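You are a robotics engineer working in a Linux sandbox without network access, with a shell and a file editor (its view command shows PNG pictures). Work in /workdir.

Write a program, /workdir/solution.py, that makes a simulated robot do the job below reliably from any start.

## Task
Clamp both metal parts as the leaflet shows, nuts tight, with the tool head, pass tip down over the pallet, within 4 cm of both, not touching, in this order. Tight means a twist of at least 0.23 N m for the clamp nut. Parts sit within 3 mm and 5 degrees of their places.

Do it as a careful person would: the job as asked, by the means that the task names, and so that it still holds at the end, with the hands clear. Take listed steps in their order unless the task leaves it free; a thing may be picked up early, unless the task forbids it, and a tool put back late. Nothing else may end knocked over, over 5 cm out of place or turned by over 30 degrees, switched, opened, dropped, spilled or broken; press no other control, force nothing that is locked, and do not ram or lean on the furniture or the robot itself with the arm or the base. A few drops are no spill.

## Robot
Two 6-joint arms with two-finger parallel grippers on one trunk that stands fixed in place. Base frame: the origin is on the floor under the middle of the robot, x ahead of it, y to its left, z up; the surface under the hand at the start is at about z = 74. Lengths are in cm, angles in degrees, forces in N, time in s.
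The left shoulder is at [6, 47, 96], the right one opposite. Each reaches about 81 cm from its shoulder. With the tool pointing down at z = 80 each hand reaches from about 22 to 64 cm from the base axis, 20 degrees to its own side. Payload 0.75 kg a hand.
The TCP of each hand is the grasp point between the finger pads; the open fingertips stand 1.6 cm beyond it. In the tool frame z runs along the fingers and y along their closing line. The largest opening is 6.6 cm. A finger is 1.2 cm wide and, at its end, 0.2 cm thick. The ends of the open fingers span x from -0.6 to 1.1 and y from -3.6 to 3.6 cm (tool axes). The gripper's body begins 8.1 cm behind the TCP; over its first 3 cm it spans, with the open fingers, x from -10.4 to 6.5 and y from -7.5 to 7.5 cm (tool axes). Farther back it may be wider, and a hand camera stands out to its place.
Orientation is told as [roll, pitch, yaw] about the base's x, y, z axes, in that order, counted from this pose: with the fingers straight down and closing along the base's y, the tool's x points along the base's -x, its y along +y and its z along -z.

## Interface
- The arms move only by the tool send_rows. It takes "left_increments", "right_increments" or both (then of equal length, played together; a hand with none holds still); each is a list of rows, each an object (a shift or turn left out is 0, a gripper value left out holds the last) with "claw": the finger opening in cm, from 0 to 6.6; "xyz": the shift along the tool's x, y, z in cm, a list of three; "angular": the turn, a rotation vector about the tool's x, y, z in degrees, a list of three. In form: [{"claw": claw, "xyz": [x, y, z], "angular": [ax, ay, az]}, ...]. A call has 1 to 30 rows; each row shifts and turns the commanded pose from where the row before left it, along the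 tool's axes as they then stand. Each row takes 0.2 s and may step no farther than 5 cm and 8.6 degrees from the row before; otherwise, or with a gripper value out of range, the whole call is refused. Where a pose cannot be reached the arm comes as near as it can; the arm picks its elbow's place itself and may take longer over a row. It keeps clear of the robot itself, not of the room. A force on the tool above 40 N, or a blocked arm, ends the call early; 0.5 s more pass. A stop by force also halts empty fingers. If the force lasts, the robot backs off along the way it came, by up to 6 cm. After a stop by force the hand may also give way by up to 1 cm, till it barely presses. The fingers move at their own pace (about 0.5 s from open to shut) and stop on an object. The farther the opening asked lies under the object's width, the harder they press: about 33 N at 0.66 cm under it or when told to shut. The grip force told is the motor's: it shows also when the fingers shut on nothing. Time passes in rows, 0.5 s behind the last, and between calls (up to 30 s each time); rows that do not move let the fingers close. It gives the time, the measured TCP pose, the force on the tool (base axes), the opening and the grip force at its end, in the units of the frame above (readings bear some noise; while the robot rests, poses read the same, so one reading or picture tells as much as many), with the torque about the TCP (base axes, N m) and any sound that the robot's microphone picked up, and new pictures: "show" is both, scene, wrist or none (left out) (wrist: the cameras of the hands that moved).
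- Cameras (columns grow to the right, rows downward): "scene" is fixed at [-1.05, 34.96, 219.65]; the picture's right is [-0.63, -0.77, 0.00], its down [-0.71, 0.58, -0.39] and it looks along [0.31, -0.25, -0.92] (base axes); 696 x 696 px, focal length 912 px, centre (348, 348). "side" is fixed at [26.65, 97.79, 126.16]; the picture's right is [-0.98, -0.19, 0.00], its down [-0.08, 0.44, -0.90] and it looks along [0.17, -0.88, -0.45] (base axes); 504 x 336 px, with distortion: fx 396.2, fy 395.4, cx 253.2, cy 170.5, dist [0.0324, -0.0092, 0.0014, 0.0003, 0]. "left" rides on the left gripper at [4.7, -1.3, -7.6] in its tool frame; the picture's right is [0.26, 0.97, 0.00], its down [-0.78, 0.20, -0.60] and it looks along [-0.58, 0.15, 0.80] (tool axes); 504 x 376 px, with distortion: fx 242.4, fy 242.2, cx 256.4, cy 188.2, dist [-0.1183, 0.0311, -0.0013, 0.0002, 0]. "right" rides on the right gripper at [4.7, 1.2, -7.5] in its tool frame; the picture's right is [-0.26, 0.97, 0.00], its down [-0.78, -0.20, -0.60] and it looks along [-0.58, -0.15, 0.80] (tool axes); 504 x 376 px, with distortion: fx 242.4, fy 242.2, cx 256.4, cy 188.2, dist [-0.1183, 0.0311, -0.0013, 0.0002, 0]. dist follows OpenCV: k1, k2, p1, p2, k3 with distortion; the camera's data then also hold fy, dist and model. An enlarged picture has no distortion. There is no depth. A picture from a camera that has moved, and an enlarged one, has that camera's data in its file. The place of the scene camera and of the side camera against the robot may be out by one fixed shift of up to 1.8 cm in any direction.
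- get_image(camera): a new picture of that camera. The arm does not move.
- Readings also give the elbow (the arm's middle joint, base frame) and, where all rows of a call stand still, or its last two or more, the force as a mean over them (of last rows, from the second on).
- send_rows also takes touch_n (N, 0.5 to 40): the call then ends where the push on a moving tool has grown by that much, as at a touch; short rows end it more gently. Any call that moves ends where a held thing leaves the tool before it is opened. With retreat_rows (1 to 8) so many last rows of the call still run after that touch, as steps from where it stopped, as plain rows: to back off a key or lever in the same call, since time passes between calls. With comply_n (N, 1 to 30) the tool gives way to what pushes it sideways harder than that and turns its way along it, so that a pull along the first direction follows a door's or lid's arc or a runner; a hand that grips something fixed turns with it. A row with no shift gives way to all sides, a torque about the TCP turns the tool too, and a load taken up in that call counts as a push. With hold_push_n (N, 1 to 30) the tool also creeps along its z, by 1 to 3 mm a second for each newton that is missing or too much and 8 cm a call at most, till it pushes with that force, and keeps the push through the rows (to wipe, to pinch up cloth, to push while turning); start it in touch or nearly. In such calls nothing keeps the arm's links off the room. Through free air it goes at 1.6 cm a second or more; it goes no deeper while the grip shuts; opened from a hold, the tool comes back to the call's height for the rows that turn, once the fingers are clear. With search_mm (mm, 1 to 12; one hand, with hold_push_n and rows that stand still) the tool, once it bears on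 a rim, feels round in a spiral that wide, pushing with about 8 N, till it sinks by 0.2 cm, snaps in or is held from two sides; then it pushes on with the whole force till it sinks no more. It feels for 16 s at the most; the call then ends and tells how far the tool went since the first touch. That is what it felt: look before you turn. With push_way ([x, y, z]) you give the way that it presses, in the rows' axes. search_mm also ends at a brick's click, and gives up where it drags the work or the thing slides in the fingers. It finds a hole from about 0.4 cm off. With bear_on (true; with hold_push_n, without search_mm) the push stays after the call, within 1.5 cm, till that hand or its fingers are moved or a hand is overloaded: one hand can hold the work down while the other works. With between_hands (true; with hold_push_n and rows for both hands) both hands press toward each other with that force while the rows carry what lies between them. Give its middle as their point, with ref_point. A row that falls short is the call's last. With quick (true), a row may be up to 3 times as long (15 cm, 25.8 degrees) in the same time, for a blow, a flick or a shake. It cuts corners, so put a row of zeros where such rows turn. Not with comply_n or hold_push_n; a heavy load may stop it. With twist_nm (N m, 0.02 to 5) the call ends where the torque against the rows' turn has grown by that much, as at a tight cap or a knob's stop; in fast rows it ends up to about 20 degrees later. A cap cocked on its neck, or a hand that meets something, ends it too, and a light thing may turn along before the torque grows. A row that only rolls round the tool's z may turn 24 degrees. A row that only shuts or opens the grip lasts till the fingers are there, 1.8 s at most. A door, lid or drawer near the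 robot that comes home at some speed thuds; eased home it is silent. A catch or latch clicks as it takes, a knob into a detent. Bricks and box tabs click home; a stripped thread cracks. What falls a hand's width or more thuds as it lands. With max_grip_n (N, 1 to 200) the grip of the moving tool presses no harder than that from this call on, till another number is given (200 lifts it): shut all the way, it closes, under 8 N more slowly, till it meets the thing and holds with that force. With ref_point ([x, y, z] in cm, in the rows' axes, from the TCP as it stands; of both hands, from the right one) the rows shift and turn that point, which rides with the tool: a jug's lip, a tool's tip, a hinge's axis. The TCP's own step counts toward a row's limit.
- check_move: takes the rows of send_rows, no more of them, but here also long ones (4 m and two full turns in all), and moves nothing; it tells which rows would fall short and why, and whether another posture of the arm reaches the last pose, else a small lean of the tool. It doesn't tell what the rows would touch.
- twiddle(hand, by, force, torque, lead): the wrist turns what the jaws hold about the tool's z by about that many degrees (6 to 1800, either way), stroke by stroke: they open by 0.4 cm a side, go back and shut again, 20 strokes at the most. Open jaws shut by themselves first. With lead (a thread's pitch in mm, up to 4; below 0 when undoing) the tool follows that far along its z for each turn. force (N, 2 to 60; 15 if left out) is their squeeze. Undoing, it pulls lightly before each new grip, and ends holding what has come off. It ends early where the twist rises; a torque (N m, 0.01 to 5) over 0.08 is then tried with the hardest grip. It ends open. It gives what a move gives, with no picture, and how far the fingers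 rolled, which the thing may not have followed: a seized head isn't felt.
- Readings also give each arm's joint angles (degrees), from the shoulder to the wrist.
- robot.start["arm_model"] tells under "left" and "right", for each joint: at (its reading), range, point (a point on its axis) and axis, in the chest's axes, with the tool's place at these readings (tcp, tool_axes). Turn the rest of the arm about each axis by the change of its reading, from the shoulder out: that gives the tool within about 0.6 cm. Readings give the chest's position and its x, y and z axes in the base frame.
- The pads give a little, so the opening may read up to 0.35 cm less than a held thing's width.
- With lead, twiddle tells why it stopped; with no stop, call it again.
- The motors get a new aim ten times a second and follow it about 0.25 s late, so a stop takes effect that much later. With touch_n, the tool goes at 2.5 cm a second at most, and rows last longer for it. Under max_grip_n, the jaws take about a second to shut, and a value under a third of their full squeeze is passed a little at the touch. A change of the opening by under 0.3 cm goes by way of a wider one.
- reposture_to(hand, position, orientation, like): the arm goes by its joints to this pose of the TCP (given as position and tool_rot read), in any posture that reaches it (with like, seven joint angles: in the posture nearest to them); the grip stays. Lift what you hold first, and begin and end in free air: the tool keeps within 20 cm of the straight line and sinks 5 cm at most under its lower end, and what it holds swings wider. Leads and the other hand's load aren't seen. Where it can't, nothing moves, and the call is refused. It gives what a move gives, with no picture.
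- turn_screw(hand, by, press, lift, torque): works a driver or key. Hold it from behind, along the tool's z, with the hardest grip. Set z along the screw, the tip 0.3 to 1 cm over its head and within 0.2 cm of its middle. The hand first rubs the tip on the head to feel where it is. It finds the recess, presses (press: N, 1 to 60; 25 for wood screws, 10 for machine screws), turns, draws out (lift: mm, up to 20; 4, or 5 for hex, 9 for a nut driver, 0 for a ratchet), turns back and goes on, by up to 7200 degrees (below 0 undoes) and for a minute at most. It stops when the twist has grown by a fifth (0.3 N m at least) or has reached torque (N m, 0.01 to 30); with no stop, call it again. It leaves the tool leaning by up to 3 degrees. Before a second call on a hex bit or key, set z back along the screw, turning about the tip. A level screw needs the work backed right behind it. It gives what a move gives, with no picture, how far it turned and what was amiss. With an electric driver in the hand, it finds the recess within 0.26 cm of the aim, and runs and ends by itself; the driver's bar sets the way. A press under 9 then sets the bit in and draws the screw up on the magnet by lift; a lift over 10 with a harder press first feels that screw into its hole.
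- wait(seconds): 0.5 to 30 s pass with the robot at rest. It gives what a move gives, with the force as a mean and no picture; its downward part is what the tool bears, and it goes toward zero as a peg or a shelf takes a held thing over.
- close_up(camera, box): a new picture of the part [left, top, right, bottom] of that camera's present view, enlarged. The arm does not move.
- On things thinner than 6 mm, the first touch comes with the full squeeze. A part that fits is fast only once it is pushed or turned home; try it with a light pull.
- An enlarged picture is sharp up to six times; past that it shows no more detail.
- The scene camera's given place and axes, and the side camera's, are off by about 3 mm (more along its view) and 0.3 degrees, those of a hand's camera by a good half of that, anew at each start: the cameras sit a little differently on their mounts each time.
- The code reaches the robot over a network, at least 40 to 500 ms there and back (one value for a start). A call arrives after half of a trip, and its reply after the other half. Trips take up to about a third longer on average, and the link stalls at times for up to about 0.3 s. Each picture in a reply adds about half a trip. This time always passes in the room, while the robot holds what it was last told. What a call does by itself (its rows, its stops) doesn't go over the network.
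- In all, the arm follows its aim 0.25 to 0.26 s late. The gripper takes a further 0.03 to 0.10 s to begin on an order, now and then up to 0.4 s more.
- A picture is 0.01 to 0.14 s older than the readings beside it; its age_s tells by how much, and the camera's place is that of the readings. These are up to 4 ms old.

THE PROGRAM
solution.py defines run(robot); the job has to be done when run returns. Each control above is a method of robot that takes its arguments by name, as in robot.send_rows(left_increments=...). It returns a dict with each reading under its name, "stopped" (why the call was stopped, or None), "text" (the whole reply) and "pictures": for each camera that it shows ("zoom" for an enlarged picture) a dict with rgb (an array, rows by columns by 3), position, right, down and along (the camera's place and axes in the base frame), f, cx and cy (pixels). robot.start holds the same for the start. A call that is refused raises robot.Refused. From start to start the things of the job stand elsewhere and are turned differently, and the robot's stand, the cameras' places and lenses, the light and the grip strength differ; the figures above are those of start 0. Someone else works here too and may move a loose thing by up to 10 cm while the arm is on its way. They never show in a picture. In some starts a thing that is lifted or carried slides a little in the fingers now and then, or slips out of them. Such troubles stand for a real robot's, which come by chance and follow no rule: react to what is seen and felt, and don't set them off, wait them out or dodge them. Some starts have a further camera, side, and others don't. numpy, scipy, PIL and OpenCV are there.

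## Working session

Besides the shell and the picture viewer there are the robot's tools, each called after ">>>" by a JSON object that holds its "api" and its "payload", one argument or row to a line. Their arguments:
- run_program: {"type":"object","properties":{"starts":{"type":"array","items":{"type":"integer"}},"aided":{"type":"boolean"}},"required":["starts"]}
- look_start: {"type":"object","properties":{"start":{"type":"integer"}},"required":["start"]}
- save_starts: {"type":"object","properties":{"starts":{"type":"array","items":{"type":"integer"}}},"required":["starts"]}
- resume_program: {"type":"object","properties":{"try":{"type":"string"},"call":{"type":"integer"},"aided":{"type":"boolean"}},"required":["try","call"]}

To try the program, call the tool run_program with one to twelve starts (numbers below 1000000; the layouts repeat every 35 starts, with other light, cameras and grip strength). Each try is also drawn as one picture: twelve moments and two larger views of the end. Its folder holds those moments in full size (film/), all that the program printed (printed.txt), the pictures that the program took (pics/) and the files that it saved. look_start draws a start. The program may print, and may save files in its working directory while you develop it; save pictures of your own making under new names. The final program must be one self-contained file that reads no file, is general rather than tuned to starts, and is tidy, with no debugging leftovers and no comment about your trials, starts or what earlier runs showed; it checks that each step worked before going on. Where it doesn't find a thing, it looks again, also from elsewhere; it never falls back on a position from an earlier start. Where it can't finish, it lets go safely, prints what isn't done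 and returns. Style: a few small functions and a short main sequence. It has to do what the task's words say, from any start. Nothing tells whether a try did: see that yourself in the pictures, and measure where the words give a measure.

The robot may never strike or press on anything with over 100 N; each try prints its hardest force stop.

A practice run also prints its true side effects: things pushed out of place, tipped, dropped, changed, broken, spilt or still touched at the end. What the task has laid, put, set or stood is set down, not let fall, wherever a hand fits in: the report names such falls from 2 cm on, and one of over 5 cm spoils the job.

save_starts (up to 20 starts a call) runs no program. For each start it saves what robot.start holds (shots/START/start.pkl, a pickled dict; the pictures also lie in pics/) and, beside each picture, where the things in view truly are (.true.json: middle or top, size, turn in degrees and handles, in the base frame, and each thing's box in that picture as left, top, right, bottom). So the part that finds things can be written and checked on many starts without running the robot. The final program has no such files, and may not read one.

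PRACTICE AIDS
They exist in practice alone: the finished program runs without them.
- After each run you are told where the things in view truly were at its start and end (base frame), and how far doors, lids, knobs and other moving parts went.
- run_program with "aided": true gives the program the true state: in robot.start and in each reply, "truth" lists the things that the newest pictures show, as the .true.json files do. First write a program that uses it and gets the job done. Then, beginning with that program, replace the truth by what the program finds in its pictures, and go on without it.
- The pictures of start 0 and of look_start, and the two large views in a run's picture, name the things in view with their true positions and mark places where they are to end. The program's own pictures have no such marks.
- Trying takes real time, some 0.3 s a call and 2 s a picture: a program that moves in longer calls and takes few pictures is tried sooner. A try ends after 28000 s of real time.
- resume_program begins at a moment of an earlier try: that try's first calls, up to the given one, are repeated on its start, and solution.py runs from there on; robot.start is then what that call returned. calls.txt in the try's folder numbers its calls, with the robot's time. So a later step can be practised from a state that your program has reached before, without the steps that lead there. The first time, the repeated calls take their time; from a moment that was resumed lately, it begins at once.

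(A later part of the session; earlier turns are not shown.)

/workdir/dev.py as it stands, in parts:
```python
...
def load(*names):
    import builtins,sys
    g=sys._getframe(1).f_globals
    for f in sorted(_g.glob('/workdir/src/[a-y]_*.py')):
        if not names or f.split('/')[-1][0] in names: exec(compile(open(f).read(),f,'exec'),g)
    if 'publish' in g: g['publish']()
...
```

>>> {"api": "run_program", "payload": {
  "starts": [40,44,45,47,49,50,52,53,54,56,58,60]
}}

```text
start 40: the program ran to its end; ended at 1889 s after 1254 calls; force stops 0; side effects: fx head on the floor; picture: runs/023_start40/film.png
truly, at the start (base frame, cm): pallet middle [43.5, 5.0, 77.8], turned -90.0 degrees; dowel pin middle [42.8, 48.4, 75.3], turned -80.0 degrees; dowel pin middle [54.4, 22.7, 75.3], turned -138.0 degrees; tread insert middle [41.6, 32.3, 76.7], turned 113.0 degrees; hub blank middle [59.8, 50.1, 76.4], turned -102.0 degrees; heel post middle [32.8, 41.3, 76.1], turned 90.0 degrees; heel post middle [49.7, 25.5, 75.1], turned -1.0 degrees; long strap middle [54.3, -11.9, 74.6], turned -100.0 degrees; long strap middle [47.7, -21.5, 75.8], turned 160.0 degrees; short strap middle [30.7, -22.4, 75.7], turned 148.0 degrees; clamp nut middle [35.1, -31.4, 76.1], turned 77.0 degrees; clamp nut middle [59.7, -17.9, 75.3], turned -159.0 degrees; clamp nut middle [34.3, -11.8, 75.3], turned 176.0 degrees; tool head middle [30.9, -31.0, 77.1], turned 11.0 degrees; workpiece board middle [43.5, 37.5, 75.0], turned -90.0 degrees; clamp board middle [43.5, -27.5, 77.3], turned -90.0 degrees
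truly, at the end (base frame, cm): pallet middle [43.6, 5.0, 77.8], turned -90.0 degrees; dowel pin middle [43.6, 13.8, 76.9], turned -123.0 degrees; dowel pin middle [43.6, 7.8, 76.9], turned -169.0 degrees; tread insert middle [43.6, 10.8, 78.9], turned 90.0 degrees; hub blank middle [43.7, -2.9, 78.9], turned 123.0 degrees; heel post middle [43.6, 21.7, 77.1], turned -166.0 degrees; heel post middle [43.7, -11.6, 77.1], turned -169.0 degrees; long strap middle [43.6, -9.4, 79.0], turned 90.0 degrees; long strap middle [43.5, 19.4, 79.0], turned -90.0 degrees; short strap middle [43.7, 2.9, 79.0], turned 90.0 degrees; clamp nut middle [43.5, 18.7, 80.9], turned 118.0 degrees; clamp nut middle [43.6, 2.9, 80.9], turned -115.0 degrees; clamp nut middle [43.7, -8.7, 80.9], turned 95.0 degrees; tool head middle [55.4, -44.0, 2.3], turned -158.0 degrees; workpiece board middle [43.5, 37.5, 75.0], turned -90.0 degrees; clamp board middle [43.7, -27.2, 77.3], turned -90.0 degrees
Trying anew, as the short strap lies badly in the hand.
Trying anew, as the short strap lies badly in the hand.
Trying anew, as the short strap lies badly in the hand.
Trying anew, as the short strap lies badly in the hand.
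A clamp nut is down and tight, with 0.51 N m.
A clamp nut is down and tight, with 0.43 N m.
A clamp nut is down and tight, with 0.39 N m.
Trying anew, as the tool head is not where it was.
Stopped: no tool head is to be found. Not done: passing the tool head over the parts, putting the tool head back.

start 44: the program ran to its end; ended at 770 s after 670 calls; force stops 0; side effects: none; picture: runs/023_start44/film.png
truly, at the start (base frame, cm): pallet middle [42.1, -4.9, 77.8], turned -91.0 degrees; dowel pin middle [26.6, 25.6, 74.6], turned -90.0 degrees; dowel pin middle [30.0, 8.4, 75.3], turned -29.0 degrees; tread insert middle [59.1, 36.4, 76.6], turned 159.0 degrees; hub blank middle [44.9, 39.3, 76.5], turned -104.0 degrees; heel post middle [31.8, -0.6, 75.3], turned 154.0 degrees; heel post middle [72.6, 23.5, 75.3], turned -31.0 degrees; long strap middle [59.0, -34.2, 75.4], turned -50.0 degrees; long strap middle [46.3, -34.3, 75.9], turned 109.0 degrees; short strap middle [50.1, -51.1, 75.0], turned 83.0 degrees; clamp nut middle [55.3, -24.6, 75.3], turned -85.0 degrees; clamp nut middle [35.1, -32.7, 76.1], turned -46.0 degrees; clamp nut middle [34.4, -41.3, 76.1], turned -70.0 degrees; tool head middle [61.9, -10.0, 76.1], turned 7.0 degrees; workpiece board middle [43.5, 27.5, 75.0], turned -90.0 degrees; clamp board middle [44.3, -38.7, 77.3], turned -86.0 degrees
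truly, at the end (base frame, cm): pallet middle [42.1, -4.9, 77.8], turned -91.0 degrees; dowel pin middle [42.0, -2.7, 77.6], turned -173.0 degrees; dowel pin middle [42.3, 3.9, 76.9], turned -45.0 degrees; tread insert middle [59.1, 36.4, 76.6], turned 159.0 degrees; hub blank middle [44.9, 39.3, 76.5], turned -104.0 degrees; heel post middle [31.8, -0.6, 75.3], turned 154.0 degrees; heel post middle [72.6, 23.5, 75.3], turned -31.0 degrees; long strap middle [59.0, -34.2, 75.4], turned -50.0 degrees; long strap middle [46.3, -34.3, 75.9], turned 109.0 degrees; short strap middle [50.1, -51.1, 75.0], turned 83.0 degrees; clamp nut middle [55.3, -24.6, 75.3], turned -85.0 degrees; clamp nut middle [35.1, -32.7, 76.1], turned -46.0 degrees; clamp nut middle [34.4, -41.3, 76.1], turned -70.0 degrees; tool head middle [61.9, -10.0, 76.1], turned 7.0 degrees; clamp board middle [44.3, -38.7, 77.3], turned -86.0 degrees; workpiece board middle [43.5, 27.5, 75.0], turned -90.0 degrees
Trying anew, as the dowel pin is not in its place.
Stopped: no dowel pin is to be found. Not done: fitting a dowel pin, fitting a tread insert, fitting a hub blank, fitting a heel post, fitting a heel post, fitting a long strap, fitting a short strap, fitting a long strap, fitting a clamp nut, fitting a clamp nut, fitting a clamp nut, passing the tool head over the parts, putting the tool head back.

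start 45: the program ran to its end; ended at 1676 s after 1046 calls; force stops 1, the hardest at 40 N; side effects: none; picture: runs/023_start45/film.png
truly, at the start (base frame, cm): pallet middle [41.3, -6.3, 77.8], turned -90.0 degrees; dowel pin middle [28.6, 7.6, 75.3], turned 31.0 degrees; dowel pin middle [31.9, 9.9, 75.3], turned -130.0 degrees; tread insert middle [48.7, 45.3, 75.9], turned 106.0 degrees; hub blank middle [41.7, 27.8, 76.7], turned 4.0 degrees; heel post middle [37.1, 35.4, 76.1], turned 0.0 degrees; heel post middle [61.9, 37.8, 75.3], turned -88.0 degrees; long strap middle [57.5, -31.6, 75.4], turned 180.0 degrees; long strap middle [58.0, -7.8, 74.6], turned 42.0 degrees; short strap middle [49.4, -32.2, 75.4], turned -117.0 degrees; clamp nut middle [42.6, -47.2, 76.1], turned 158.0 degrees; clamp nut middle [53.2, -38.7, 76.1], turned -95.0 degrees; clamp nut middle [57.5, -55.3, 75.3], turned -110.0 degrees; tool head middle [53.6, -12.4, 76.1], turned 27.0 degrees; clamp board middle [43.5, -37.5, 77.3], turned -90.0 degrees; workpiece board middle [43.5, 27.5, 75.0], turned -90.0 degrees
truly, at the end (base frame, cm): pallet middle [41.3, -6.3, 77.8], turned -90.0 degrees; dowel pin middle [41.4, 2.5, 76.9], turned 33.0 degrees; dowel pin middle [41.4, -3.5, 76.9], turned -162.0 degrees; tread insert middle [41.4, -0.5, 78.9], turned -90.0 degrees; hub blank middle [41.4, -14.2, 78.9], turned 123.0 degrees; heel post middle [41.4, 10.4, 77.1], turned 105.0 degrees; heel post middle [41.3, -22.9, 77.1], turned -104.0 degrees; long strap middle [41.4, 8.1, 79.0], turned -90.0 degrees; long strap middle [41.3, -20.5, 79.0], turned 90.0 degrees; short strap middle [41.3, -8.5, 79.0], turned 91.0 degrees; clamp nut middle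 [41.3, 7.4, 80.9], turned -25.0 degrees; clamp nut middle [41.4, -20.0, 80.9], turned -5.0 degrees; clamp nut middle [41.3, -8.4, 80.9], turned -82.0 degrees; tool head middle [54.2, -12.1, 76.1], turned 28.0 degrees; clamp board middle [43.5, -37.5, 77.3], turned -90.0 degrees; workpiece board middle [43.5, 27.5, 75.0], turned -90.0 degrees
A clamp nut is down and tight, with 0.41 N m.
A clamp nut is down and tight, with 0.40 N m.
A clamp nut is down and tight, with 0.44 N m.
The tip has passed 1.6 cm over a part.
The tip has passed 1.5 cm over a part.

start 47: the program ran to its end; ended at 1655 s after 1070 calls; force stops 0; side effects: none; picture: runs/023_start47/film.png
truly, at the start (base frame, cm): pallet middle [41.5, -10.0, 77.8], turned -93.0 degrees; dowel pin middle [49.7, 33.4, 75.3], turned 109.0 degrees; dowel pin middle [59.7, 33.8, 75.3], turned -16.0 degrees; tread insert middle [35.4, 30.9, 76.7], turned -140.0 degrees; hub blank middle [51.5, 23.7, 76.7], turned 128.0 degrees; heel post middle [55.1, 8.0, 75.3], turned -116.0 degrees; heel post middle [55.6, 0.1, 75.3], turned -177.0 degrees; long strap middle [61.5, -44.2, 75.0], turned -142.0 degrees; long strap middle [55.8, -22.6, 74.6], turned -69.0 degrees; short strap middle [55.1, -6.7, 74.6], turned 30.0 degrees; clamp nut middle [39.2, -43.7, 76.1], turned 174.0 degrees; clamp nut middle [57.5, -50.8, 76.1], turned 152.0 degrees; clamp nut middle [44.5, -44.9, 76.1], turned -147.0 degrees; tool head middle [36.7, -48.1, 76.9], turned 10.0 degrees; clamp board middle [43.5, -42.5, 77.3], turned -90.0 degrees; workpiece board middle [43.5, 22.5, 75.0], turned -90.0 degrees
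truly, at the end (base frame, cm): pallet middle [41.5, -10.0, 77.8], turned -93.0 degrees; dowel pin middle [41.7, -7.2, 76.9], turned 9.0 degrees; dowel pin middle [42.0, -1.2, 76.9], turned -15.0 degrees; tread insert middle [41.9, -4.3, 78.9], turned -93.0 degrees; hub blank middle [41.2, -17.8, 78.9], turned 79.0 degrees; heel post middle [42.3, 6.7, 77.1], turned -149.0 degrees; heel post middle [40.8, -26.6, 77.1], turned 132.0 degrees; long strap middle [40.8, -24.3, 79.0], turned 87.0 degrees; long strap middle [42.2, 4.2, 79.0], turned -93.0 degrees; short strap middle [41.4, -12.2, 79.0], turned 89.0 degrees; clamp nut middle [40.9, -23.7, 80.9], turned 136.0 degrees; clamp nut middle [41.4, -12.1, 80.9], turned 164.0 degrees; clamp nut middle [42.2, 3.7, 80.9], turned 12.0 degrees; tool head middle [35.6, -48.7, 76.9], turned 4.0 degrees; clamp board middle [43.5, -42.5, 77.3], turned -90.0 degrees; workpiece board middle [43.5, 22.5, 75.0], turned -90.0 degrees
Trying anew, as the heel post lies badly in the hand.
Trying anew, as the heel post slipped out.
Trying anew, as the heel post is not where it was.
A clamp nut is down and tight, with 0.36 N m.
A clamp nut is down and tight, with 0.42 N m.
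A clamp nut is down and tight, with 0.37 N m.
The tip has passed 1.2 cm over a part.
The tip has passed 1.3 cm over a part.
Trying anew, as the tool head is not where it was.

start 49: the program ran to its end; ended at 1568 s after 1069 calls; force stops 0; side effects: none; picture: runs/023_start49/film.png
truly, at the start (base frame, cm): pallet middle [45.2, 10.2, 77.8], turned -87.0 degrees; dowel pin middle [59.2, 33.1, 75.3], turned -147.0 degrees; dowel pin middle [56.1, 19.6, 75.3], turned -90.0 degrees; tread insert middle [58.4, 40.4, 76.7], turned -174.0 degrees; hub blank middle [65.6, 51.9, 75.9], turned 129.0 degrees; heel post middle [56.5, 25.6, 75.3], turned 178.0 degrees; heel post middle [29.2, 44.9, 76.1], turned 38.0 degrees; long strap middle [30.4, 15.2, 74.6], turned 146.0 degrees; long strap middle [38.5, -32.4, 75.3], turned 120.0 degrees; short strap middle [43.1, -14.9, 75.4], turned -114.0 degrees; clamp nut middle [68.2, -16.0, 75.3], turned -123.0 degrees; clamp nut middle [59.7, -24.7, 75.3], turned -87.0 degrees; clamp nut middle [33.1, -4.0, 75.3], turned 56.0 degrees; tool head middle [50.8, -13.9, 76.8], turned 113.0 degrees; clamp board middle [42.4, -21.9, 77.3], turned -92.0 degrees; workpiece board middle [43.5, 42.5, 75.0], turned -90.0 degrees
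truly, at the end (base frame, cm): pallet middle [45.4, 10.3, 77.8], turned -86.0 degrees; dowel pin middle [44.8, 19.0, 76.9], turned 150.0 degrees; dowel pin middle [45.2, 13.0, 76.9], turned -98.0 degrees; tread insert middle [45.1, 16.0, 78.9], turned 94.0 degrees; hub blank middle [45.9, 2.4, 78.9], turned 70.0 degrees; heel post middle [46.5, -6.4, 77.1], turned 106.0 degrees; heel post middle [44.3, 26.9, 77.1], turned -50.0 degrees; long strap middle [44.4, 24.5, 79.0], turned -87.0 degrees; long strap middle [46.2, -3.9, 79.0], turned 94.0 degrees; short strap middle [45.6, 8.3, 79.0], turned 94.0 degrees; clamp nut middle [46.3, -3.4, 80.9], turned -106.0 degrees; clamp nut middle [45.5, 8.2, 80.9], turned -149.0 degrees; clamp nut middle [44.5, 23.9, 80.9], turned 59.0 degrees; tool head middle [50.9, -14.0, 76.8], turned 100.0 degrees; workpiece board middle [43.4, 42.5, 75.0], turned -90.0 degrees; clamp board middle [42.1, -22.2, 77.3], turned -93.0 degrees
A clamp nut is down and tight, with 0.39 N m.
A clamp nut is down and tight, with 0.38 N m.
A clamp nut is down and tight, with 0.42 N m.
The tip has passed 1.4 cm over a part.
The tip has passed 1.3 cm over a part.

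start 50: the program ran to its end; ended at 1468 s after 1020 calls; force stops 0; side effects: none; picture: runs/023_start50/film.png
truly, at the start (base frame, cm): pallet middle [45.4, -0.8, 77.8], turned -92.0 degrees; dowel pin middle [49.9, 43.7, 75.3], turned 133.0 degrees; dowel pin middle [58.0, 21.2, 75.3], turned -79.0 degrees; tread insert middle [54.3, 29.3, 76.7], turned 24.0 degrees; hub blank middle [34.6, 46.0, 76.3], turned 9.0 degrees; heel post middle [60.6, 38.4, 75.3], turned -173.0 degrees; heel post middle [37.6, 34.3, 76.1], turned 0.0 degrees; long strap middle [56.0, -37.0, 75.4], turned 94.0 degrees; long strap middle [57.9, -12.3, 74.6], turned -7.0 degrees; short strap middle [56.9, -24.7, 75.4], turned -176.0 degrees; clamp nut middle [46.6, -47.5, 75.3], turned 8.0 degrees; clamp nut middle [38.8, -38.2, 76.1], turned 79.0 degrees; clamp nut middle [30.4, -31.1, 76.1], turned -135.0 degrees; tool head middle [36.9, -19.7, 76.1], turned 169.0 degrees; clamp board middle [44.5, -33.7, 77.3], turned -87.0 degrees; workpiece board middle [43.5, 32.5, 75.0], turned -90.0 degrees
truly, at the end (base frame, cm): pallet middle [45.5, -0.8, 77.8], turned -92.0 degrees; dowel pin middle [45.8, 8.0, 76.9], turned 84.0 degrees; dowel pin middle [45.6, 2.0, 76.9], turned -103.0 degrees; tread insert middle [45.7, 5.0, 78.9], turned -92.0 degrees; hub blank middle [45.2, -8.7, 78.9], turned -155.0 degrees; heel post middle [44.9, -17.5, 77.1], turned 168.0 degrees; heel post middle [46.1, 15.9, 77.1], turned -61.0 degrees; long strap middle [46.0, 13.5, 79.0], turned -93.0 degrees; long strap middle [44.9, -15.1, 79.0], turned 88.0 degrees; short strap middle [45.4, -3.0, 79.0], turned -93.0 degrees; clamp nut middle [45.4, -2.9, 80.9],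 turned -17.0 degrees; clamp nut middle [46.0, 12.9, 80.9], turned 115.0 degrees; clamp nut middle [45.0, -14.5, 80.9], turned -151.0 degrees; tool head middle [35.9, -19.0, 76.0], turned 172.0 degrees; clamp board middle [45.0, -34.1, 77.3], turned -87.0 degrees; workpiece board middle [43.5, 32.5, 75.0], turned -90.0 degrees
A clamp nut is down and tight, with 0.38 N m.
A clamp nut is down and tight, with 0.34 N m.
A clamp nut is down and tight, with 0.34 N m.
The tip has passed 1.6 cm over a part.
The tip has passed 1.2 cm over a part.

start 52: the program ran to its end; ended at 2122 s after 1307 calls; force stops 0; side effects: none; picture: runs/023_start52/film.png
truly, at the start (base frame, cm): pallet middle [48.8, 1.1, 77.8], turned -85.0 degrees; dowel pin middle [62.2, 0.9, 75.3], turned -113.0 degrees; dowel pin middle [57.1, 45.6, 75.3], turned -113.0 degrees; tread insert middle [46.5, 31.0, 76.7], turned -90.0 degrees; hub blank middle [71.9, 30.6, 75.9], turned 156.0 degrees; heel post middle [38.9, 39.0, 76.1], turned 53.0 degrees; heel post middle [60.1, 32.8, 76.1], turned 119.0 degrees; long strap middle [46.0, -44.6, 75.1], turned -136.0 degrees; long strap middle [65.5, -32.0, 75.1], turned -65.0 degrees; short strap middle [37.0, -30.4, 75.8], turned -90.0 degrees; clamp nut middle [64.4, -18.2, 75.3], turned 11.0 degrees; clamp nut middle [33.5, -1.1, 75.3], turned 37.0 degrees; clamp nut middle [53.6, -36.8, 76.1], turned -5.0 degrees; tool head middle [54.6, -24.7, 77.1], turned 140.0 degrees; clamp board middle [48.5, -32.5, 77.3], turned -90.0 degrees; workpiece board middle [48.5, 32.5, 75.0], turned -90.0 degrees
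truly, at the end (base frame, cm): pallet middle [49.0, 1.1, 77.8], turned -85.0 degrees; dowel pin middle [48.8, 3.8, 76.9], turned -73.0 degrees; dowel pin middle [48.2, 9.8, 76.9], turned 174.0 degrees; tread insert middle [48.5, 6.8, 78.9], turned -84.0 degrees; hub blank middle [49.8, -6.8, 78.9], turned 89.0 degrees; heel post middle [50.6, -15.5, 77.1], turned 49.0 degrees; heel post middle [47.4, 17.7, 77.1], turned 49.0 degrees; long strap middle [47.6, 15.4, 79.0], turned -83.0 degrees; long strap middle [50.4, -13.2, 79.0], turned 95.0 degrees; short strap middle [49.2, -1.1, 79.0], turned 95.0 degrees; clamp nut middle [50.3, -12.6, 80.9], turned -19.0 degrees; clamp nut middle [47.7, 14.7, 80.9], turned -52.0 degrees; clamp nut middle [49.2, -1.0, 80.9], turned -48.0 degrees; tool head middle [55.3, -24.6, 77.1], turned 139.0 degrees; clamp board middle [48.5, -32.5, 77.3], turned -90.0 degrees; workpiece board middle [48.5, 32.5, 75.0], turned -90.0 degrees
A clamp nut is down and tight, with 0.37 N m.
A clamp nut is down and tight, with 0.37 N m.
A clamp nut is down and tight, with 0.42 N m.
The tip has passed 1.4 cm over a part.
The tip has passed 1.4 cm over a part.

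start 53: the program ran to its end; ended at 2476 s after 1771 calls; force stops 0; side effects: none; picture: runs/023_start53/film.png
truly, at the start (base frame, cm): pallet middle [48.5, 0.0, 77.8], turned -90.0 degrees; dowel pin middle [35.0, 12.3, 75.3], turned 130.0 degrees; dowel pin middle [62.3, 7.5, 75.3], turned -133.0 degrees; tread insert middle [42.8, 42.4, 76.7], turned 35.0 degrees; hub blank middle [48.3, 30.0, 76.7], turned 165.0 degrees; heel post middle [66.1, 29.1, 75.3], turned -78.0 degrees; heel post middle [32.4, 21.9, 75.3], turned 109.0 degrees; long strap middle [37.6, -35.5, 75.4], turned -133.0 degrees; long strap middle [68.9, -33.1, 74.6], turned -25.0 degrees; short strap middle [34.8, -11.1, 74.6], turned 84.0 degrees; clamp nut middle [60.7, -40.8, 76.1], turned -97.0 degrees; clamp nut middle [34.0, -18.9, 75.3], turned -158.0 degrees; clamp nut middle [60.4, -14.8, 75.3], turned 159.0 degrees; tool head middle [53.4, -27.3, 77.1], turned 151.0 degrees; workpiece board middle [48.5, 32.5, 75.0], turned -90.0 degrees; clamp board middle [47.6, -33.9, 77.3], turned -84.0 degrees
truly, at the end (base frame, cm): pallet middle [48.7, 0.0, 77.8], turned -90.0 degrees; dowel pin middle [48.7, 8.8, 76.9], turned 163.0 degrees; dowel pin middle [48.7, 2.8, 76.9], turned -168.0 degrees; tread insert middle [48.7, 5.8, 78.9], turned 91.0 degrees; hub blank middle [48.8, -7.9, 78.9], turned 113.0 degrees; heel post middle [48.8, -16.7, 77.1], turned 64.0 degrees; heel post middle [48.6, 16.7, 77.1], turned 64.0 degrees; long strap middle [48.5, 14.4, 79.0], turned -90.0 degrees; long strap middle [48.7, -14.5, 79.0], turned 90.0 degrees; short strap middle [48.7, -2.1, 79.0], turned -89.0 degrees; clamp nut middle [48.7, -2.1, 80.9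], turned -87.0 degrees; clamp nut middle [48.6, 13.7, 80.9], turned -159.0 degrees; clamp nut middle [48.8, -13.7, 80.9], turned 142.0 degrees; tool head middle [55.8, -28.4, 77.1], turned 152.0 degrees; clamp board middle [47.9, -34.1, 77.3], turned -83.0 degrees; workpiece board middle [48.5, 32.5, 75.0], turned -90.0 degrees
Trying anew, as the pallet has moved.
Trying anew, as the tread insert has slid too far in the hand.
Trying anew, as the tread insert lies badly in the hand.
Trying anew, as the tread insert lies badly in the hand.
Trying anew, as the tread insert lies badly in the hand.
Trying anew, as the tread insert is not where it was.
Trying anew, as the hub blank is not where it was.
Trying anew, as the left hand is stopped.
A clamp nut is down and tight, with 0.40 N m.
A clamp nut is down and tight, with 0.38 N m.
A clamp nut is down and tight, with 0.38 N m.
The tip has passed 1.4 cm over a part.
The tip has passed 1.4 cm over a part.

start 54: the program ran to its end; ended at 2223 s after 1397 calls; force stops 0; side effects: none; picture: runs/023_start54/film.png
truly, at the start (base frame, cm): pallet middle [50.7, -10.2, 77.8], turned -92.0 degrees; dowel pin middle [37.7, -14.8, 75.3], turned -16.0 degrees; dowel pin middle [61.6, 2.3, 75.3], turned -111.0 degrees; tread insert middle [48.8, 18.1, 76.7], turned 88.0 degrees; hub blank middle [71.2, 22.8, 75.9], turned -11.0 degrees; heel post middle [37.4, 6.4, 75.3], turned 2.0 degrees; heel post middle [55.8, 33.6, 75.3], turned 178.0 degrees; long strap middle [38.5, -58.4, 74.6], turned 41.0 degrees; long strap middle [44.6, -33.4, 75.4], turned -10.0 degrees; short strap middle [66.3, -38.4, 75.0], turned 162.0 degrees; clamp nut middle [48.6, -55.7, 75.3], turned -68.0 degrees;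 clamp nut middle [33.9, -8.2, 75.3], turned 50.0 degrees; clamp nut middle [62.4, -33.0, 76.1], turned -57.0 degrees; tool head middle [64.8, -48.1, 76.3], turned 110.0 degrees; clamp board middle [48.5, -42.5, 77.3], turned -90.0 degrees; workpiece board middle [48.5, 22.5, 75.0], turned -90.0 degrees
truly, at the end (base frame, cm): pallet middle [50.9, -10.2, 77.8], turned -92.0 degrees; dowel pin middle [51.2, -1.5, 76.9], turned -58.0 degrees; dowel pin middle [51.0, -7.4, 76.9], turned -125.0 degrees; tread insert middle [51.1, -4.5, 78.9], turned 89.0 degrees; hub blank middle [50.7, -18.1, 78.9], turned -11.0 degrees; heel post middle [50.5, -26.9, 77.1], turned 16.0 degrees; heel post middle [51.3, 6.5, 77.1], turned 117.0 degrees; long strap middle [51.4, 4.0, 79.0], turned -91.0 degrees; long strap middle [50.6, -24.4, 79.0], turned 90.0 degrees; short strap middle [50.9, -12.5, 79.0], turned -91.0 degrees; clamp nut middle [50.6, -23.9, 80.9], turned 18.0 degrees; clamp nut middle [51.3, 3.5, 80.9], turned 32.0 degrees; clamp nut middle [50.9, -12.3, 80.9], turned -55.0 degrees; tool head middle [65.3, -48.6, 76.3], turned 110.0 degrees; clamp board middle [48.5, -42.4, 77.3], turned -90.0 degrees; workpiece board middle [48.5, 22.5, 75.0], turned -90.0 degrees
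Trying anew, as the hand does not get at a clamp nut.
A clamp nut is down and tight, with 0.40 N m.
A clamp nut is down and tight, with 0.46 N m.
A clamp nut is down and tight, with 0.40 N m.
Trying anew, as the tool head is not where it was.
The tip has passed 1.4 cm over a part.
The tip has passed 1.4 cm over a part.

start 56: the program ran to its end; ended at 1882 s after 1250 calls; force stops 0; side effects: none; picture: runs/023_start56/film.png
truly, at the start (base frame, cm): pallet middle [40.9, 9.0, 77.8], turned -85.0 degrees; dowel pin middle [51.5, 51.9, 76.1], turned 34.0 degrees; dowel pin middle [30.1, 34.9, 76.1], turned -2.0 degrees; tread insert middle [40.1, 46.7, 76.7], turned 115.0 degrees; hub blank middle [61.0, 53.2, 76.4], turned -91.0 degrees; heel post middle [30.6, 55.7, 75.1], turned -178.0 degrees; heel post middle [52.5, 25.6, 75.3], turned 109.0 degrees; long strap middle [43.0, -35.7, 74.6], turned -11.0 degrees; long strap middle [36.4, -25.6, 75.5], turned 114.0 degrees; short strap middle [59.5, 10.6, 74.6], turned 103.0 degrees; clamp nut middle [53.6, -29.4, 76.1], turned -52.0 degrees; clamp nut middle [59.9, -27.6, 75.3], turned 17.0 degrees; clamp nut middle [52.9, -2.2, 75.3], turned 107.0 degrees; tool head middle [56.2, -11.9, 76.3], turned 17.0 degrees; clamp board middle [43.5, -22.5, 77.3], turned -90.0 degrees; workpiece board middle [43.5, 42.5, 75.0], turned -90.0 degrees
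truly, at the end (base frame, cm): pallet middle [41.1, 9.0, 77.8], turned -84.0 degrees; dowel pin middle [40.9, 11.7, 76.9], turned -21.0 degrees; dowel pin middle [40.3, 17.7, 76.9], turned -6.0 degrees; tread insert middle [40.6, 14.7, 78.9], turned 96.0 degrees; hub blank middle [41.9, 1.1, 78.9], turned -160.0 degrees; heel post middle [42.8, -7.6, 77.1], turned 27.0 degrees; heel post middle [39.5, 25.6, 77.1], turned -121.0 degrees; long strap middle [39.8, 23.3, 79.0], turned -84.0 degrees; long strap middle [42.5, -5.1, 79.0], turned 97.0 degrees; short strap middle [41.4, 7.0, 79.0], turned 96.0 degrees; clamp nut middle [39.8, 22.6, 80.9], turned -12.0 degrees; clamp nut middle [41.3, 6.9, 80.9], turned 15.0 degrees; clamp nut middle [42.5, -4.7, 80.9], turned 113.0 degrees; tool head middle [57.5, -11.0, 76.3], turned 17.0 degrees; workpiece board middle [43.5, 42.5, 75.0], turned -90.0 degrees; clamp board middle [43.5, -22.5, 77.3], turned -90.0 degrees
Trying anew, as the load slipped out.
Trying anew, as the load slipped out.
Trying anew, as the heel post is not where it was.
A clamp nut is down and tight, with 0.36 N m.
A clamp nut is down and tight, with 0.36 N m.
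A clamp nut is down and tight, with 0.37 N m.
The tip has passed 1.6 cm over a part.
The tip has passed 1.5 cm over a part.

start 58: the program ran to its end; ended at 1568 s after 1046 calls; force stops 0; side effects: none; picture: runs/023_start58/film.png
truly, at the start (base frame, cm): pallet middle [42.5, 10.5, 77.8], turned -90.0 degrees; dowel pin middle [54.0, 31.1, 75.3], turned -132.0 degrees; dowel pin middle [53.4, 49.3, 76.1], turned -18.0 degrees; tread insert middle [42.6, 42.2, 76.7], turned -86.0 degrees; hub blank middle [58.4, 41.3, 76.7], turned -167.0 degrees; heel post middle [41.2, 51.6, 76.1], turned 16.0 degrees; heel post middle [54.8, 16.3, 75.3], turned 149.0 degrees; long strap middle [51.5, -28.4, 75.4], turned 83.0 degrees; long strap middle [31.2, -4.4, 74.6], turned 68.0 degrees; short strap middle [43.8, -25.5, 75.4], turned 95.0 degrees; clamp nut middle [67.0, -16.8, 75.3], turned -118.0 degrees; clamp nut middle [38.2, -24.3, 76.1], turned 6.0 degrees; clamp nut middle [56.9, -30.9, 76.1], turned -131.0 degrees; tool head middle [51.6, -13.0, 77.1], turned 85.0 degrees; clamp board middle [43.5, -22.5, 77.3], turned -90.0 degrees; workpiece board middle [44.5, 43.8, 75.0], turned -86.0 degrees
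truly, at the end (base frame, cm): pallet middle [42.6, 10.5, 77.8], turned -89.0 degrees; dowel pin middle [42.6, 13.3, 76.9], turned -178.0 degrees; dowel pin middle [42.6, 19.3, 76.9], turned -57.0 degrees; tread insert middle [42.6, 16.2, 78.9], turned -90.0 degrees; hub blank middle [42.7, 2.6, 78.9], turned 148.0 degrees; heel post middle [42.5, 27.2, 77.1], turned -74.0 degrees; heel post middle [42.8, -6.2, 77.1], turned 165.0 degrees; long strap middle [42.7, -3.9, 79.0], turned 90.0 degrees; long strap middle [42.4, 24.8, 79.0], turned -90.0 degrees; short strap middle [42.6, 8.3, 79.0], turned 90.0 degrees; clamp nut middle [42.8, -3.2, 80.9], turned -86.0 degrees; clamp nut middle [42.6, 8.4, 80.9], turned 142.0 degrees; clamp nut middle [42.5, 24.2, 80.9], turned -85.0 degrees; tool head middle [51.8, -15.1, 77.1], turned 86.0 degrees; workpiece board middle [44.5, 43.8, 75.0], turned -86.0 degrees; clamp board middle [43.5, -22.5, 77.3], turned -90.0 degrees
A clamp nut is down and tight, with 0.46 N m.
A clamp nut is down and tight, with 0.40 N m.
A clamp nut is down and tight, with 0.44 N m.
The tip has passed 1.5 cm over a part.
The tip has passed 1.4 cm over a part.

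start 60: the program ran to its end; ended at 1880 s after 1119 calls; force stops 0; side effects: none; picture: runs/023_start60/film.png
truly, at the start (base frame, cm): pallet middle [43.5, -5.0, 77.8], turned -90.0 degrees; dowel pin middle [51.3, 33.2, 76.1], turned 110.0 degrees; dowel pin middle [36.4, 45.6, 75.3], turned -160.0 degrees; tread insert middle [31.7, 12.3, 76.3], turned -89.0 degrees; hub blank middle [59.1, 24.5, 76.6], turned -19.0 degrees; heel post middle [59.4, 36.2, 75.3], turned 150.0 degrees; heel post middle [45.1, 38.9, 75.3], turned -134.0 degrees; long strap middle [38.3, -30.3, 75.7], turned 92.0 degrees; long strap middle [58.2, -44.5, 75.4], turned 105.0 degrees; short strap middle [55.3, -13.1, 74.6], turned -66.0 degrees; clamp nut middle [60.7, -35.6, 75.2], turned -41.0 degrees; clamp nut middle [46.5, -42.5, 76.1], turned 130.0 degrees; clamp nut middle [64.1, -35.6, 75.3], turned -57.0 degrees; tool head middle [50.5, -19.8, 78.2], turned 31.0 degrees; clamp board middle [44.0, -38.2, 77.3], turned -90.0 degrees; workpiece board middle [43.5, 27.5, 75.0], turned -90.0 degrees
truly, at the end (base frame, cm): pallet middle [43.6, -5.0, 77.8], turned -90.0 degrees; dowel pin middle [43.6, 3.8, 76.9], turned 60.0 degrees; dowel pin middle [43.6, -2.2, 76.9], turned 61.0 degrees; tread insert middle [43.6, 0.7, 78.9], turned -90.0 degrees; hub blank middle [43.6, -12.9, 78.9], turned -70.0 degrees; heel post middle [43.6, -21.7, 77.1], turned -45.0 degrees; heel post middle [43.6, 11.7, 77.1], turned 179.0 degrees; long strap middle [43.6, -19.4, 79.0], turned 90.0 degrees; long strap middle [43.6, 9.3, 79.0], turned -90.0 degrees; short strap middle [43.5, -7.0, 79.0], turned 89.0 degrees; clamp nut middle [43.6, -18.7, 80.9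], turned 69.0 degrees; clamp nut middle [43.6, 8.7, 80.9], turned 170.0 degrees; clamp nut middle [43.6, -7.1, 80.9], turned -41.0 degrees; tool head middle [55.5, -25.4, 76.3], turned 153.0 degrees; clamp board middle [44.0, -38.2, 77.3], turned -90.0 degrees; workpiece board middle [43.5, 27.5, 75.0], turned -90.0 degrees
Trying anew, as the hub blank is not where it was.
A clamp nut is down and tight, with 0.39 N m.
A clamp nut is down and tight, with 0.41 N m.
A clamp nut is down and tight, with 0.41 N m.
Trying anew, as the tool head is not where it was.
The tip has passed 1.4 cm over a part.
The tip has passed 1.6 cm over a part.
```

```bash
cd /workdir; ls runs/023_start40 runs/023_start40/film; ls runs/023_start40/pics | grep png | wc -l; grep -c close_up runs/023_start40/calls.txt; awk '$3=="s" && $4=="close_up"{n++} {print $0, n}' runs/023_start40/calls.txt | sed -n '1010,1130p' | awk '{printf "%s:%s:%s:%s ", $1,$2,substr($4,1,4),$NF}'; sed -n 1,103p src/l_room.py
```

```text
runs/023_start40:
calls.txt
film
film.png
pics
printed.txt
solution.py

runs/023_start40/film:
00_0s.png
01_62s.png
02_118s.png
03_191s.png
04_296s.png
05_468s.png
06_647s.png
07_849s.png
08_1051s.png
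09_1293s.png
10_1599s.png
11_1889s.png
391
387
1010:1565.8:send:285 1011:1568.4:send:285 1012:1569.8:send:285 1013:1574.3:send:285 1014:1576.7:send:285 1015:1578.1:send:285 1016:1583.0:send:285 1017:1585.6:send:285 1018:1587.0:send:285 1019:1591.1:send:285 1020:1593.1:send:285 1021:1595.0:send:285 1022:1596.4:send:285 1023:1597.5:send:285 1024:1598.5:send:285 1025:1599.6:send:285 1026:1600.6:send:285 1027:1601.7:send:285 1028:1603.5:send:285 1029:1605.1:send:285 1030:1609.1:send:285 1031:1611.8:send:285 1032:1613.3:send:285 1033:1617.3:send:285 1034:1619.8:send:285 1035:1621.2:send:285 1036:1624.9:send:285 1037:1627.3:send:285 1038:1628.7:send:285 1039:1633.2:send:285 1040:1635.8:send:285 1041:1637.3:send:285 1042:1642.5:send:285 1043:1645.2:send:285 1044:1646.6:send:285 1045:1647.7:send:285 1046:1650.0:send:285 1047:1651.5:send:285 1048:1653.1:send:285 1049:1654.7:send:285 1050:1656.3:send:285 1051:1658.0:send:285 1052:1659.6:send:285 1053:1661.3:send:285 1054:1662.9:send:285 1055:1664.6:send:285 1056:1666.0:send:285 1057:1667.5:send:285 1058:1668.9:send:285 1059:1669.0:clos:286 1060:1669.5:clos:287 1061:1673.0:send:287 1062:1673.2:clos:288 1063:1675.8:send:288 1064:1675.9:clos:289 1065:1677.8:send:289 1066:1677.9:clos:290 1067:1680.5:send:290 1068:1680.7:clos:291 1069:1683.5:send:291 1070:1683.6:clos:292 1071:1688.7:send:292 1072:1688.8:clos:293 1073:1691.5:send:293 1074:1691.6:clos:294 1075:1691.9:clos:295 1076:1694.2:send:295 1077:1694.3:clos:296 1078:1696.0:send:296 1079:1696.1:clos:297 1080:1698.3:send:297 1081:1698.4:clos:298 1082:1700.1:send:298 1083:1700.2:clos:299 1084:1701.8:send:299 1085:1702.0:clos:300 1086:1704.0:send:300 1087:1704.1:clos:301 1088:1706.4:send:301 1089:1706.5:clos:302 1090:1708.5:send:302 1091:1708.7:clos:303 1092:1710.3:send:303 1093:1710.4:clos:304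 1094:1712.1:send:304 1095:1712.2:clos:305 1096:1714.3:send:305 1097:1714.5:clos:306 1098:1716.1:send:306 1099:1716.2:clos:307 1100:1717.9:send:307 1101:1718.0:clos:308 1102:1720.1:send:308 1103:1720.2:clos:309 1104:1725.1:send:309 1105:1725.2:clos:310 1106:1727.0:send:310 1107:1727.2:clos:311 1108:1728.8:send:311 1109:1728.9:clos:312 1110:1730.8:send:312 1111:1731.0:clos:313 1112:1732.6:send:313 1113:1733.0:clos:314 1114:1735.0:send:314 1115:1735.1:clos:315 1116:1737.4:send:315 1117:1737.5:clos:316 1118:1739.4:send:316 1119:1739.5:clos:317 1120:1741.1:send:317 1121:1741.3:clos:318 1122:1743.9:send:318 1123:1744.0:clos:319 1124:1746.3:send:319 1125:1746.4:clos:320 1126:1748.9:send:320 1127:1749.0:clos:321 1128:1750.7:send:321 1129:1750.8:clos:322 1130:1752.7:send:322 

# ---------------------------------------------------------------- drawing things to where a hand gets at them

TOOL_ENDS = Kind(TOOL.name, TOOL.shape, SPINS, (), [(shift(z=6.6), 2.5, 0.6), (shift(z=11.3), 2.7, 0.6)], ANY_LEAN)
RAKES = {kind: [Kind(kind.name, kind.shape, np.eye(4)[None], (), [(shift(kind.middle[0], y, 0.5) @ turn(z=90), 1.4, 0)],
                     UPRIGHT) for y in (-3.1, 3.1)] for kind in (LONG, SHORT)}


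def is_raked(thing):
    """Whether the thing is drawn with both fingertips behind it, and not pinched between them."""
    return thing.kind in RAKES and thing.place[2, 2] > 0.8


def tugs(bench, thing):
    """The moves that draw a thing a little along the ground, straight or in a curve."""
    relief = bench.relief(thing)
    for handle in RAKES[thing.kind] if is_raked(thing) else [TOOL_ENDS if thing.kind is TOOL else thing.kind]:
        move = cheapest(bench, handle, *taking_costs(bench, Thing(handle, thing.place), relief))
        ahead = unit((thing.middle - apply(move.tool, PINCH)) * (1, 1, 0))
        if is_raked(thing):
            strokes = [np.r_[way * ahead, 0, 0, yaw] for way in (3.5, 5, 6.5) for yaw in range(-60, 61, 30)]
        else:
            strokes = [np.r_[apply(turn(z=yaw), 3.5 * ahead), 0, 0, 0] for yaw in range(0, 360, 45)]
        for stroke in strokes if np.isfinite(move.cost) else ():
            motions = np.array([np.linalg.matrix_power(about(thing.middle, stroke / 8), k) for k in range(1, 9)])
            swept = apply(motions @ thing.place, thing.kind.points)
            if min(relief.over(swept, relief.sure).min(), relief.over(swept[3:], relief.height).min()) > -0.3:
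                costs = tool_costs(move.arm, handle, motions[3::4] @ move.tool, np.full(2, move.width), relief)
                yield replace(move, cost=max(move.cost, *costs), motions=motions)


def plan_tug(bench, thing):
    """The thing, or a neighbour, with the tug after which the thing is much easier to take; None if there is none."""
    def hardness():
        return min(taking_costs(bench, thing, bench.relief(thing))[0].min(), 60)

    least, best = hardness() - 5, None
    for moved in bench.loose() if least > 7 else ():
        place = moved.place
        near = length(moved.middle - thing.middle) < moved.kind.radius + thing.kind.radius + 2
        if near and (moved is not thing or is_raked(thing) or thing.kind is TOOL):
            for move in list(tugs(bench, moved)):
                moved.place = move.motions[-1] @ place
                cost, moved.place = hardness() + move.cost / 2, place
                if cost < least:
                    least, best = cost, (moved, move)
    note('TUG', least, *((best[0].kind.name, best[1].cost, apply(best[1].motions[-1], best[0].middle) - best[0].middle, turn_of(best[1].motions[-1])) if best else ())) if least > 7 or best else None
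    return best


def tug(bench, thing, move):
    """Draw the thing along, with the fingers set down by it, and find it anew."""
    arm, opening = move.arm, move.arm.width
    if not is_raked(thing):
        arm.grip(0)
    arm.follow(arm.misreading.reading(move.motions @ arm.tool))
    note('tugged', arm.width, spot(arm.tool) - spot(move.motions[-1] @ move.tool), arm.reply[arm.side + '_wrist_force'])
    arm.grip(opening)
    rise(arm, 4)
    seek_anew(bench, thing, apply(move.motions[-1], thing.middle))


def remoteness(bench):
    """How far the farthest of the studs and parts is from the nearer shoulder."""
    points = apply(bench.pallet, stack([*STUDS, INSERT_MIDDLE, HUB_PIN], 0, 0))
    return np.max(np.min([length((points - arm.shoulder)[:, :2]) for arm in bench.arms], 0) + (0, 0, 0, 1, 0))


def draw_end_in(bench, stud):
    """Pinch a stud, one finger behind it, and draw it nearer with waist and wrist, whose friction is small."""
    way = 3.6 * axis(bench.pallet, 1) * -np.sign(bench.pallet[0, 1])
    arm, tool = upright_pose(bench, apply(bench.pallet, (stud, 0, STUD_TOP - 2.4)), 7.5)
    grasp = inverse(bench.pallet) @ tool @ about(PADS, stack(0, 0, 0, 0, 0, heading(way @ tool[:3, :3]) % 180 - 90))
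    note('DRAG', remoteness(bench), way, arm.side, angle(axis(tool, 2), -UP), axis(bench.pallet @ grasp, 1))
    take_turn(bench, arm)
    travel(arm, backed_off(bench.pallet @ grasp, 5), bench.relief(), claw=3.5)
    watch_pallet(bench, arm)
    settle(arm, bench.pallet @ grasp, PADS)
    arm.grip(0)
    goal = apply(arm.tool, PADS) + way
    for _ in range(20):
        point = apply(arm.tool, PADS)
        note('dragged', arm.width, point - goal, arm.reply[arm.side + '_wrist_force'], arm.joints(arm.aim) - arm.joints(arm.read))
        if arm.width < 0.3 or dot(goal - point, unit(way)) < 0.3:
            break
        if arm.nudge(pose(0.6 * unit(goal - point)) @ arm.tool, point, (1.5, 0, 0, 0, 2, 2)):
            break
    arm.relax()
    arm.grip(3.5)
    rise(arm, 5)
    go_and_view(bench, arm, apply(bench.pallet, (stud / 3, 0, DECK)), 30)
    sight_pallet(bench, arm, moved=True)


def draw_pallet_in(bench):
    """Walk a pallet that stands at the end of the arms' reach a little nearer, one end at a time."""
    for stud in STUDS[::2]:
        try:
            if remoteness(bench) > 65:
                draw_end_in(bench, stud)
        except Failed as trouble:
            retry(trouble)
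```

View /workdir/runs/023_start40/film.png

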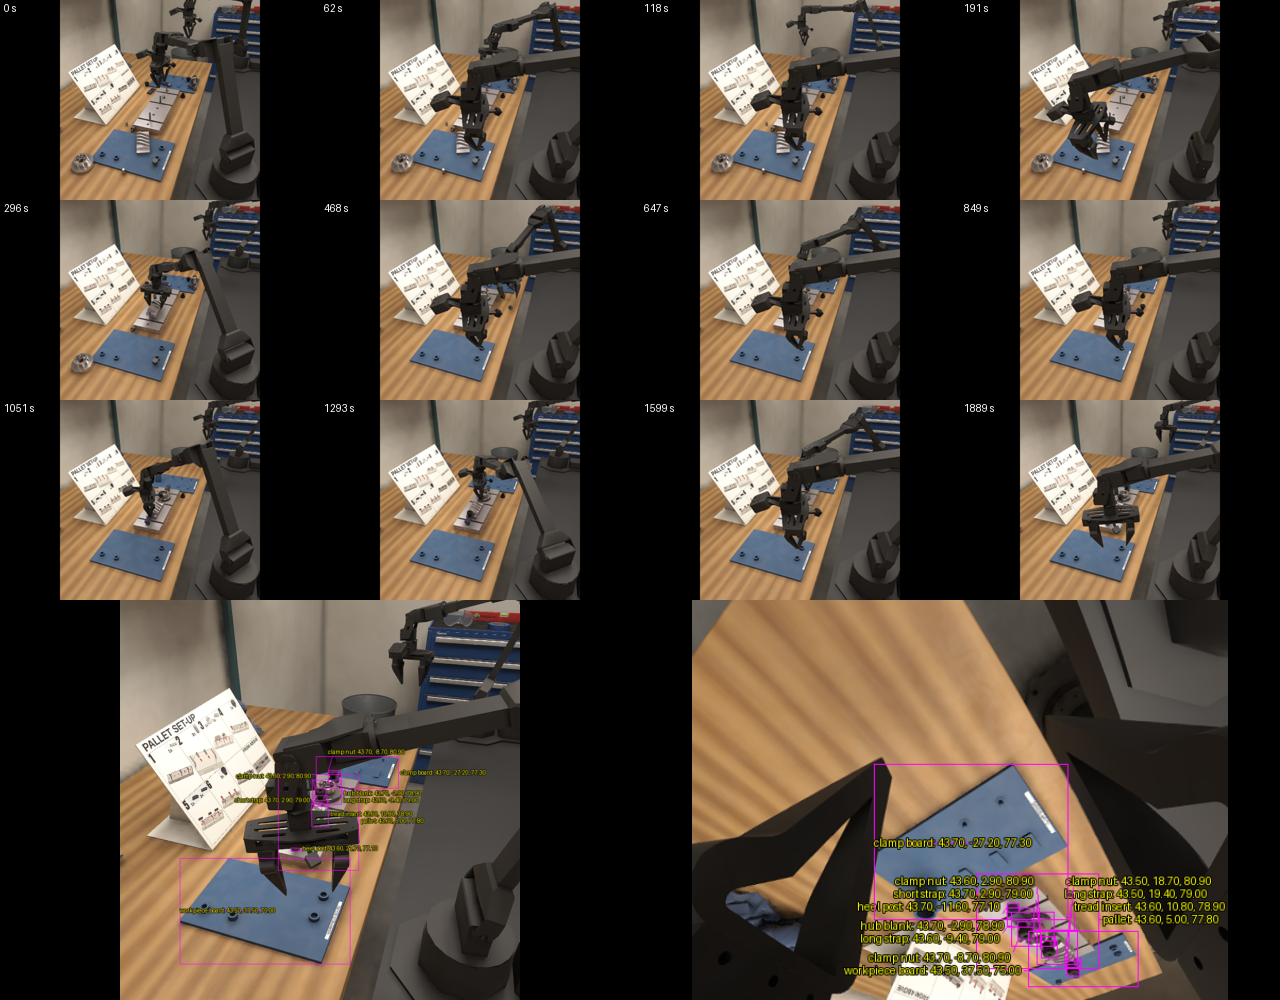

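```bash
cd /workdir; cat runs/023_start40/pics/100_zoom.json | head -c 600; echo; cat > /tmp/y.py <<'E'
import json,glob,numpy as np,cv2
run='runs/023_start40'
calls=[l.split() for l in open(run+'/calls.txt') if 'close_up' in l]
fs=sorted(glob.glob(run+'/pics/*_zoom.json'));print(len(fs),len(calls))
sel=[]
for f,c in zip(fs,calls):
    j=json.load(open(f));g=lambda *k:[np.array(j[x]) for x in k if x in j][0]
    d=np.array([31,-31,76.5])-g('position');z=d@g('along','looks_along');u=g('cx')+g('f','focal_px')*(d@g('right'))/z;v=g('cy')+g('f','focal_px')*(d@g('down'))/z
    if z>0 and -60<u<560 and -60<v<430 and z<45: sel.append((f[-13:-10],c[0],c[1]))
print(sel)
E
python3 - < /tmp/y.py; ls runs/023_start44/pics | grep -c png;  awk '$4=="close_up"{n++; printf "%d:%s:%s ", n,$1,$2}' runs/023_start44/calls.txt | cut -c1-2600
```

```text
387 387
[('003', '3', '4.8'), ('016', '13', '30.7'), ('021', '17', '35.0'), ('031', '25', '44.8'), ('036', '29', '53.0'), ('041', '33', '61.8'), ('055', '45', '78.3'), ('057', '47', '80.5'), ('086', '72', '105.6'), ('088', '74', '106.6'), ('089', '75', '107.5'), ('092', '77', '111.8'), ('002', '87', '122.9'), ('125', '114', '151.4'), ('127', '116', '154.2'), ('129', '117', '154.5'), ('131', '118', '155.3'), ('134', '120', '157.5'), ('136', '121', '157.8'), ('151', '135', '176.2'), ('153', '137', '178.8'), ('228', '256', '310.4'), ('241', '276', '348.9'), ('274', '342', '430.1'), ('276', '347', '436.8'), ('286', '365', '470.0'), ('288', '373', '479.6'), ('290', '377', '488.7'), ('162', '510', '676.1'), ('165', '514', '680.9'), ('166', '516', '683.9'), ('262', '609', '825.0'), ('264', '611', '829.2'), ('265', '613', '831.0'), ('267', '621', '839.7'), ('268', '624', '855.0'), ('270', '626', '858.2'), ('271', '633', '866.8'), ('284', '635', '870.1'),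 ('307', '654', '886.6'), ('308', '658', '891.4'), ('310', '659', '891.7'), ('311', '661', '893.3'), ('313', '663', '895.1'), ('314', '750', '1089.3'), ('328', '751', '1089.6'), ('332', '754', '1101.0'), ('491', '1074', '1691.6'), ('522', '1093', '1710.4'), ('524', '1095', '1712.2'), ('530', '1097', '1714.5'), ('572', '1119', '1739.5'), ('650', '1166', '1795.3')]
414
1:3:4.9 2:5:6.7 3:6:6.8 4:9:14.9 5:12:23.2 6:14:26.8 7:16:28.9 8:18:31.1 9:20:33.1 10:22:35.3 11:24:37.1 12:26:39.3 13:29:48.2 14:30:48.4 15:32:54.9 16:34:61.8 17:36:65.8 18:38:67.9 19:40:69.9 20:42:71.9 21:44:74.1 22:46:75.9 23:48:78.2 24:50:82.7 25:51:82.9 26:52:83.3 27:54:85.9 28:55:87.0 29:56:87.7 30:58:89.9 31:60:93.0 32:61:94.5 33:62:95.5 34:64:97.8 35:65:99.0 36:66:99.9 37:68:102.6 38:69:102.8 39:71:105.8 40:72:106.0 41:73:107.0 42:75:109.6 43:76:109.8 44:78:112.1 45:79:112.4 46:81:114.5 47:83:116.5 48:85:118.2 49:86:118.4 50:88:120.6 51:89:120.8 52:91:123.3 53:92:123.5 54:93:124.4 55:95:129.7 56:96:129.9 57:97:130.4 58:99:132.5 59:101:134.2 60:103:137.1 61:104:137.5 62:105:138.2 63:107:140.6 64:108:140.9 65:110:143.3 66:111:143.5 67:112:144.5 68:113:145.6 69:115:148.3 70:116:148.6 71:118:151.5 72:119:151.7 73:120:152.6 74:121:153.4 75:123:155.7 76:124:155.9 77:125:156.8 78:127:159.1 79:128:159.3 80:130:162.0 81:132:164.1 82:134:165.9 83:135:166.2 84:137:169.2 85:138:169.4 86:140:172.0 87:142:174.5 88:143:174.8 89:144:175.6 90:146:178.8 91:147:179.1 92:148:179.5 93:150:183.5 94:152:185.6 95:160:194.7 96:162:197.8 97:163:198.1 98:165:199.6 99:166:199.9 100:168:201.3 101:169:201.6 102:180:211.9 103:184:216.7 104:185:216.9 105:188:223.0 106:190:226.1 107:198:235.6 108:200:241.3 109:202:243.3 110:210:251.9 111:212:260.0 112:214:262.7 113:220:270.0 114:223:279.5 115:224:279.8 116:226:281.7 117:227:282.0 118:229:286.0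 119:230:286.3 120:251:306.9 121:255:317.7 122:256:318.0 123:258:319.7 124:259:320.0 125:261:321.5 126:262:321.8 127:278:337.4 128:282:342.1 129:283:342.4 130:285:348.8 131:286:349.1 132:288:353.8 133:289:354.0 134:291:357.4 135:292:358.6 136:293:359.0 137:295:361.2 138:296:361.5 139:299:371.0 140:300:371.2 141:301:371.7 142:302:372.6 143:303:372.9 144:305:376.3 145:306:377.8 146:307:378.3 147:309:383.3 148:310:383.6 149:311:384.4 150:313:387.3 151:314:387.6 152:316:389.9 153:317:390.3 154:320:399.9 155:321:400.2 156:324:409.2 157:325:409.6 158:327:412.5 159:328:412.9 160:330:415.4 161:331:416.4 162:332:416.9 163:333:417.5 164:335:419.7 165:337:423.1 166:338:424.8 167:339:425.8 168:341:428.2 169:342:429.5 170:343:430.0 171:344:430.9 172:345:431.8 173:346:432.6 174:348:435.2 175:349:435.5 176:350:436.2 177:351:437.0 178:353:439.9 179:354:440.1 180:355:440.9 181:356:441.7 182:358:444.2 183:359:444.4 184:360:445.2 185:361:446.1 186:362:446.9 187:363:447.7 188:364:448.5 189:366:450.8 190:367:451.0 191:368:451.9 192:369:452.8 193:371:456.1 194:372:456.4 195:375:464.6 196:377:466.9 197:378:467.2 198:379:468.2 199:381:470.5 200:382:470.8 201:383:4cat: runs/023_start40/pics/100_zoom.json: No such file or directory
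```

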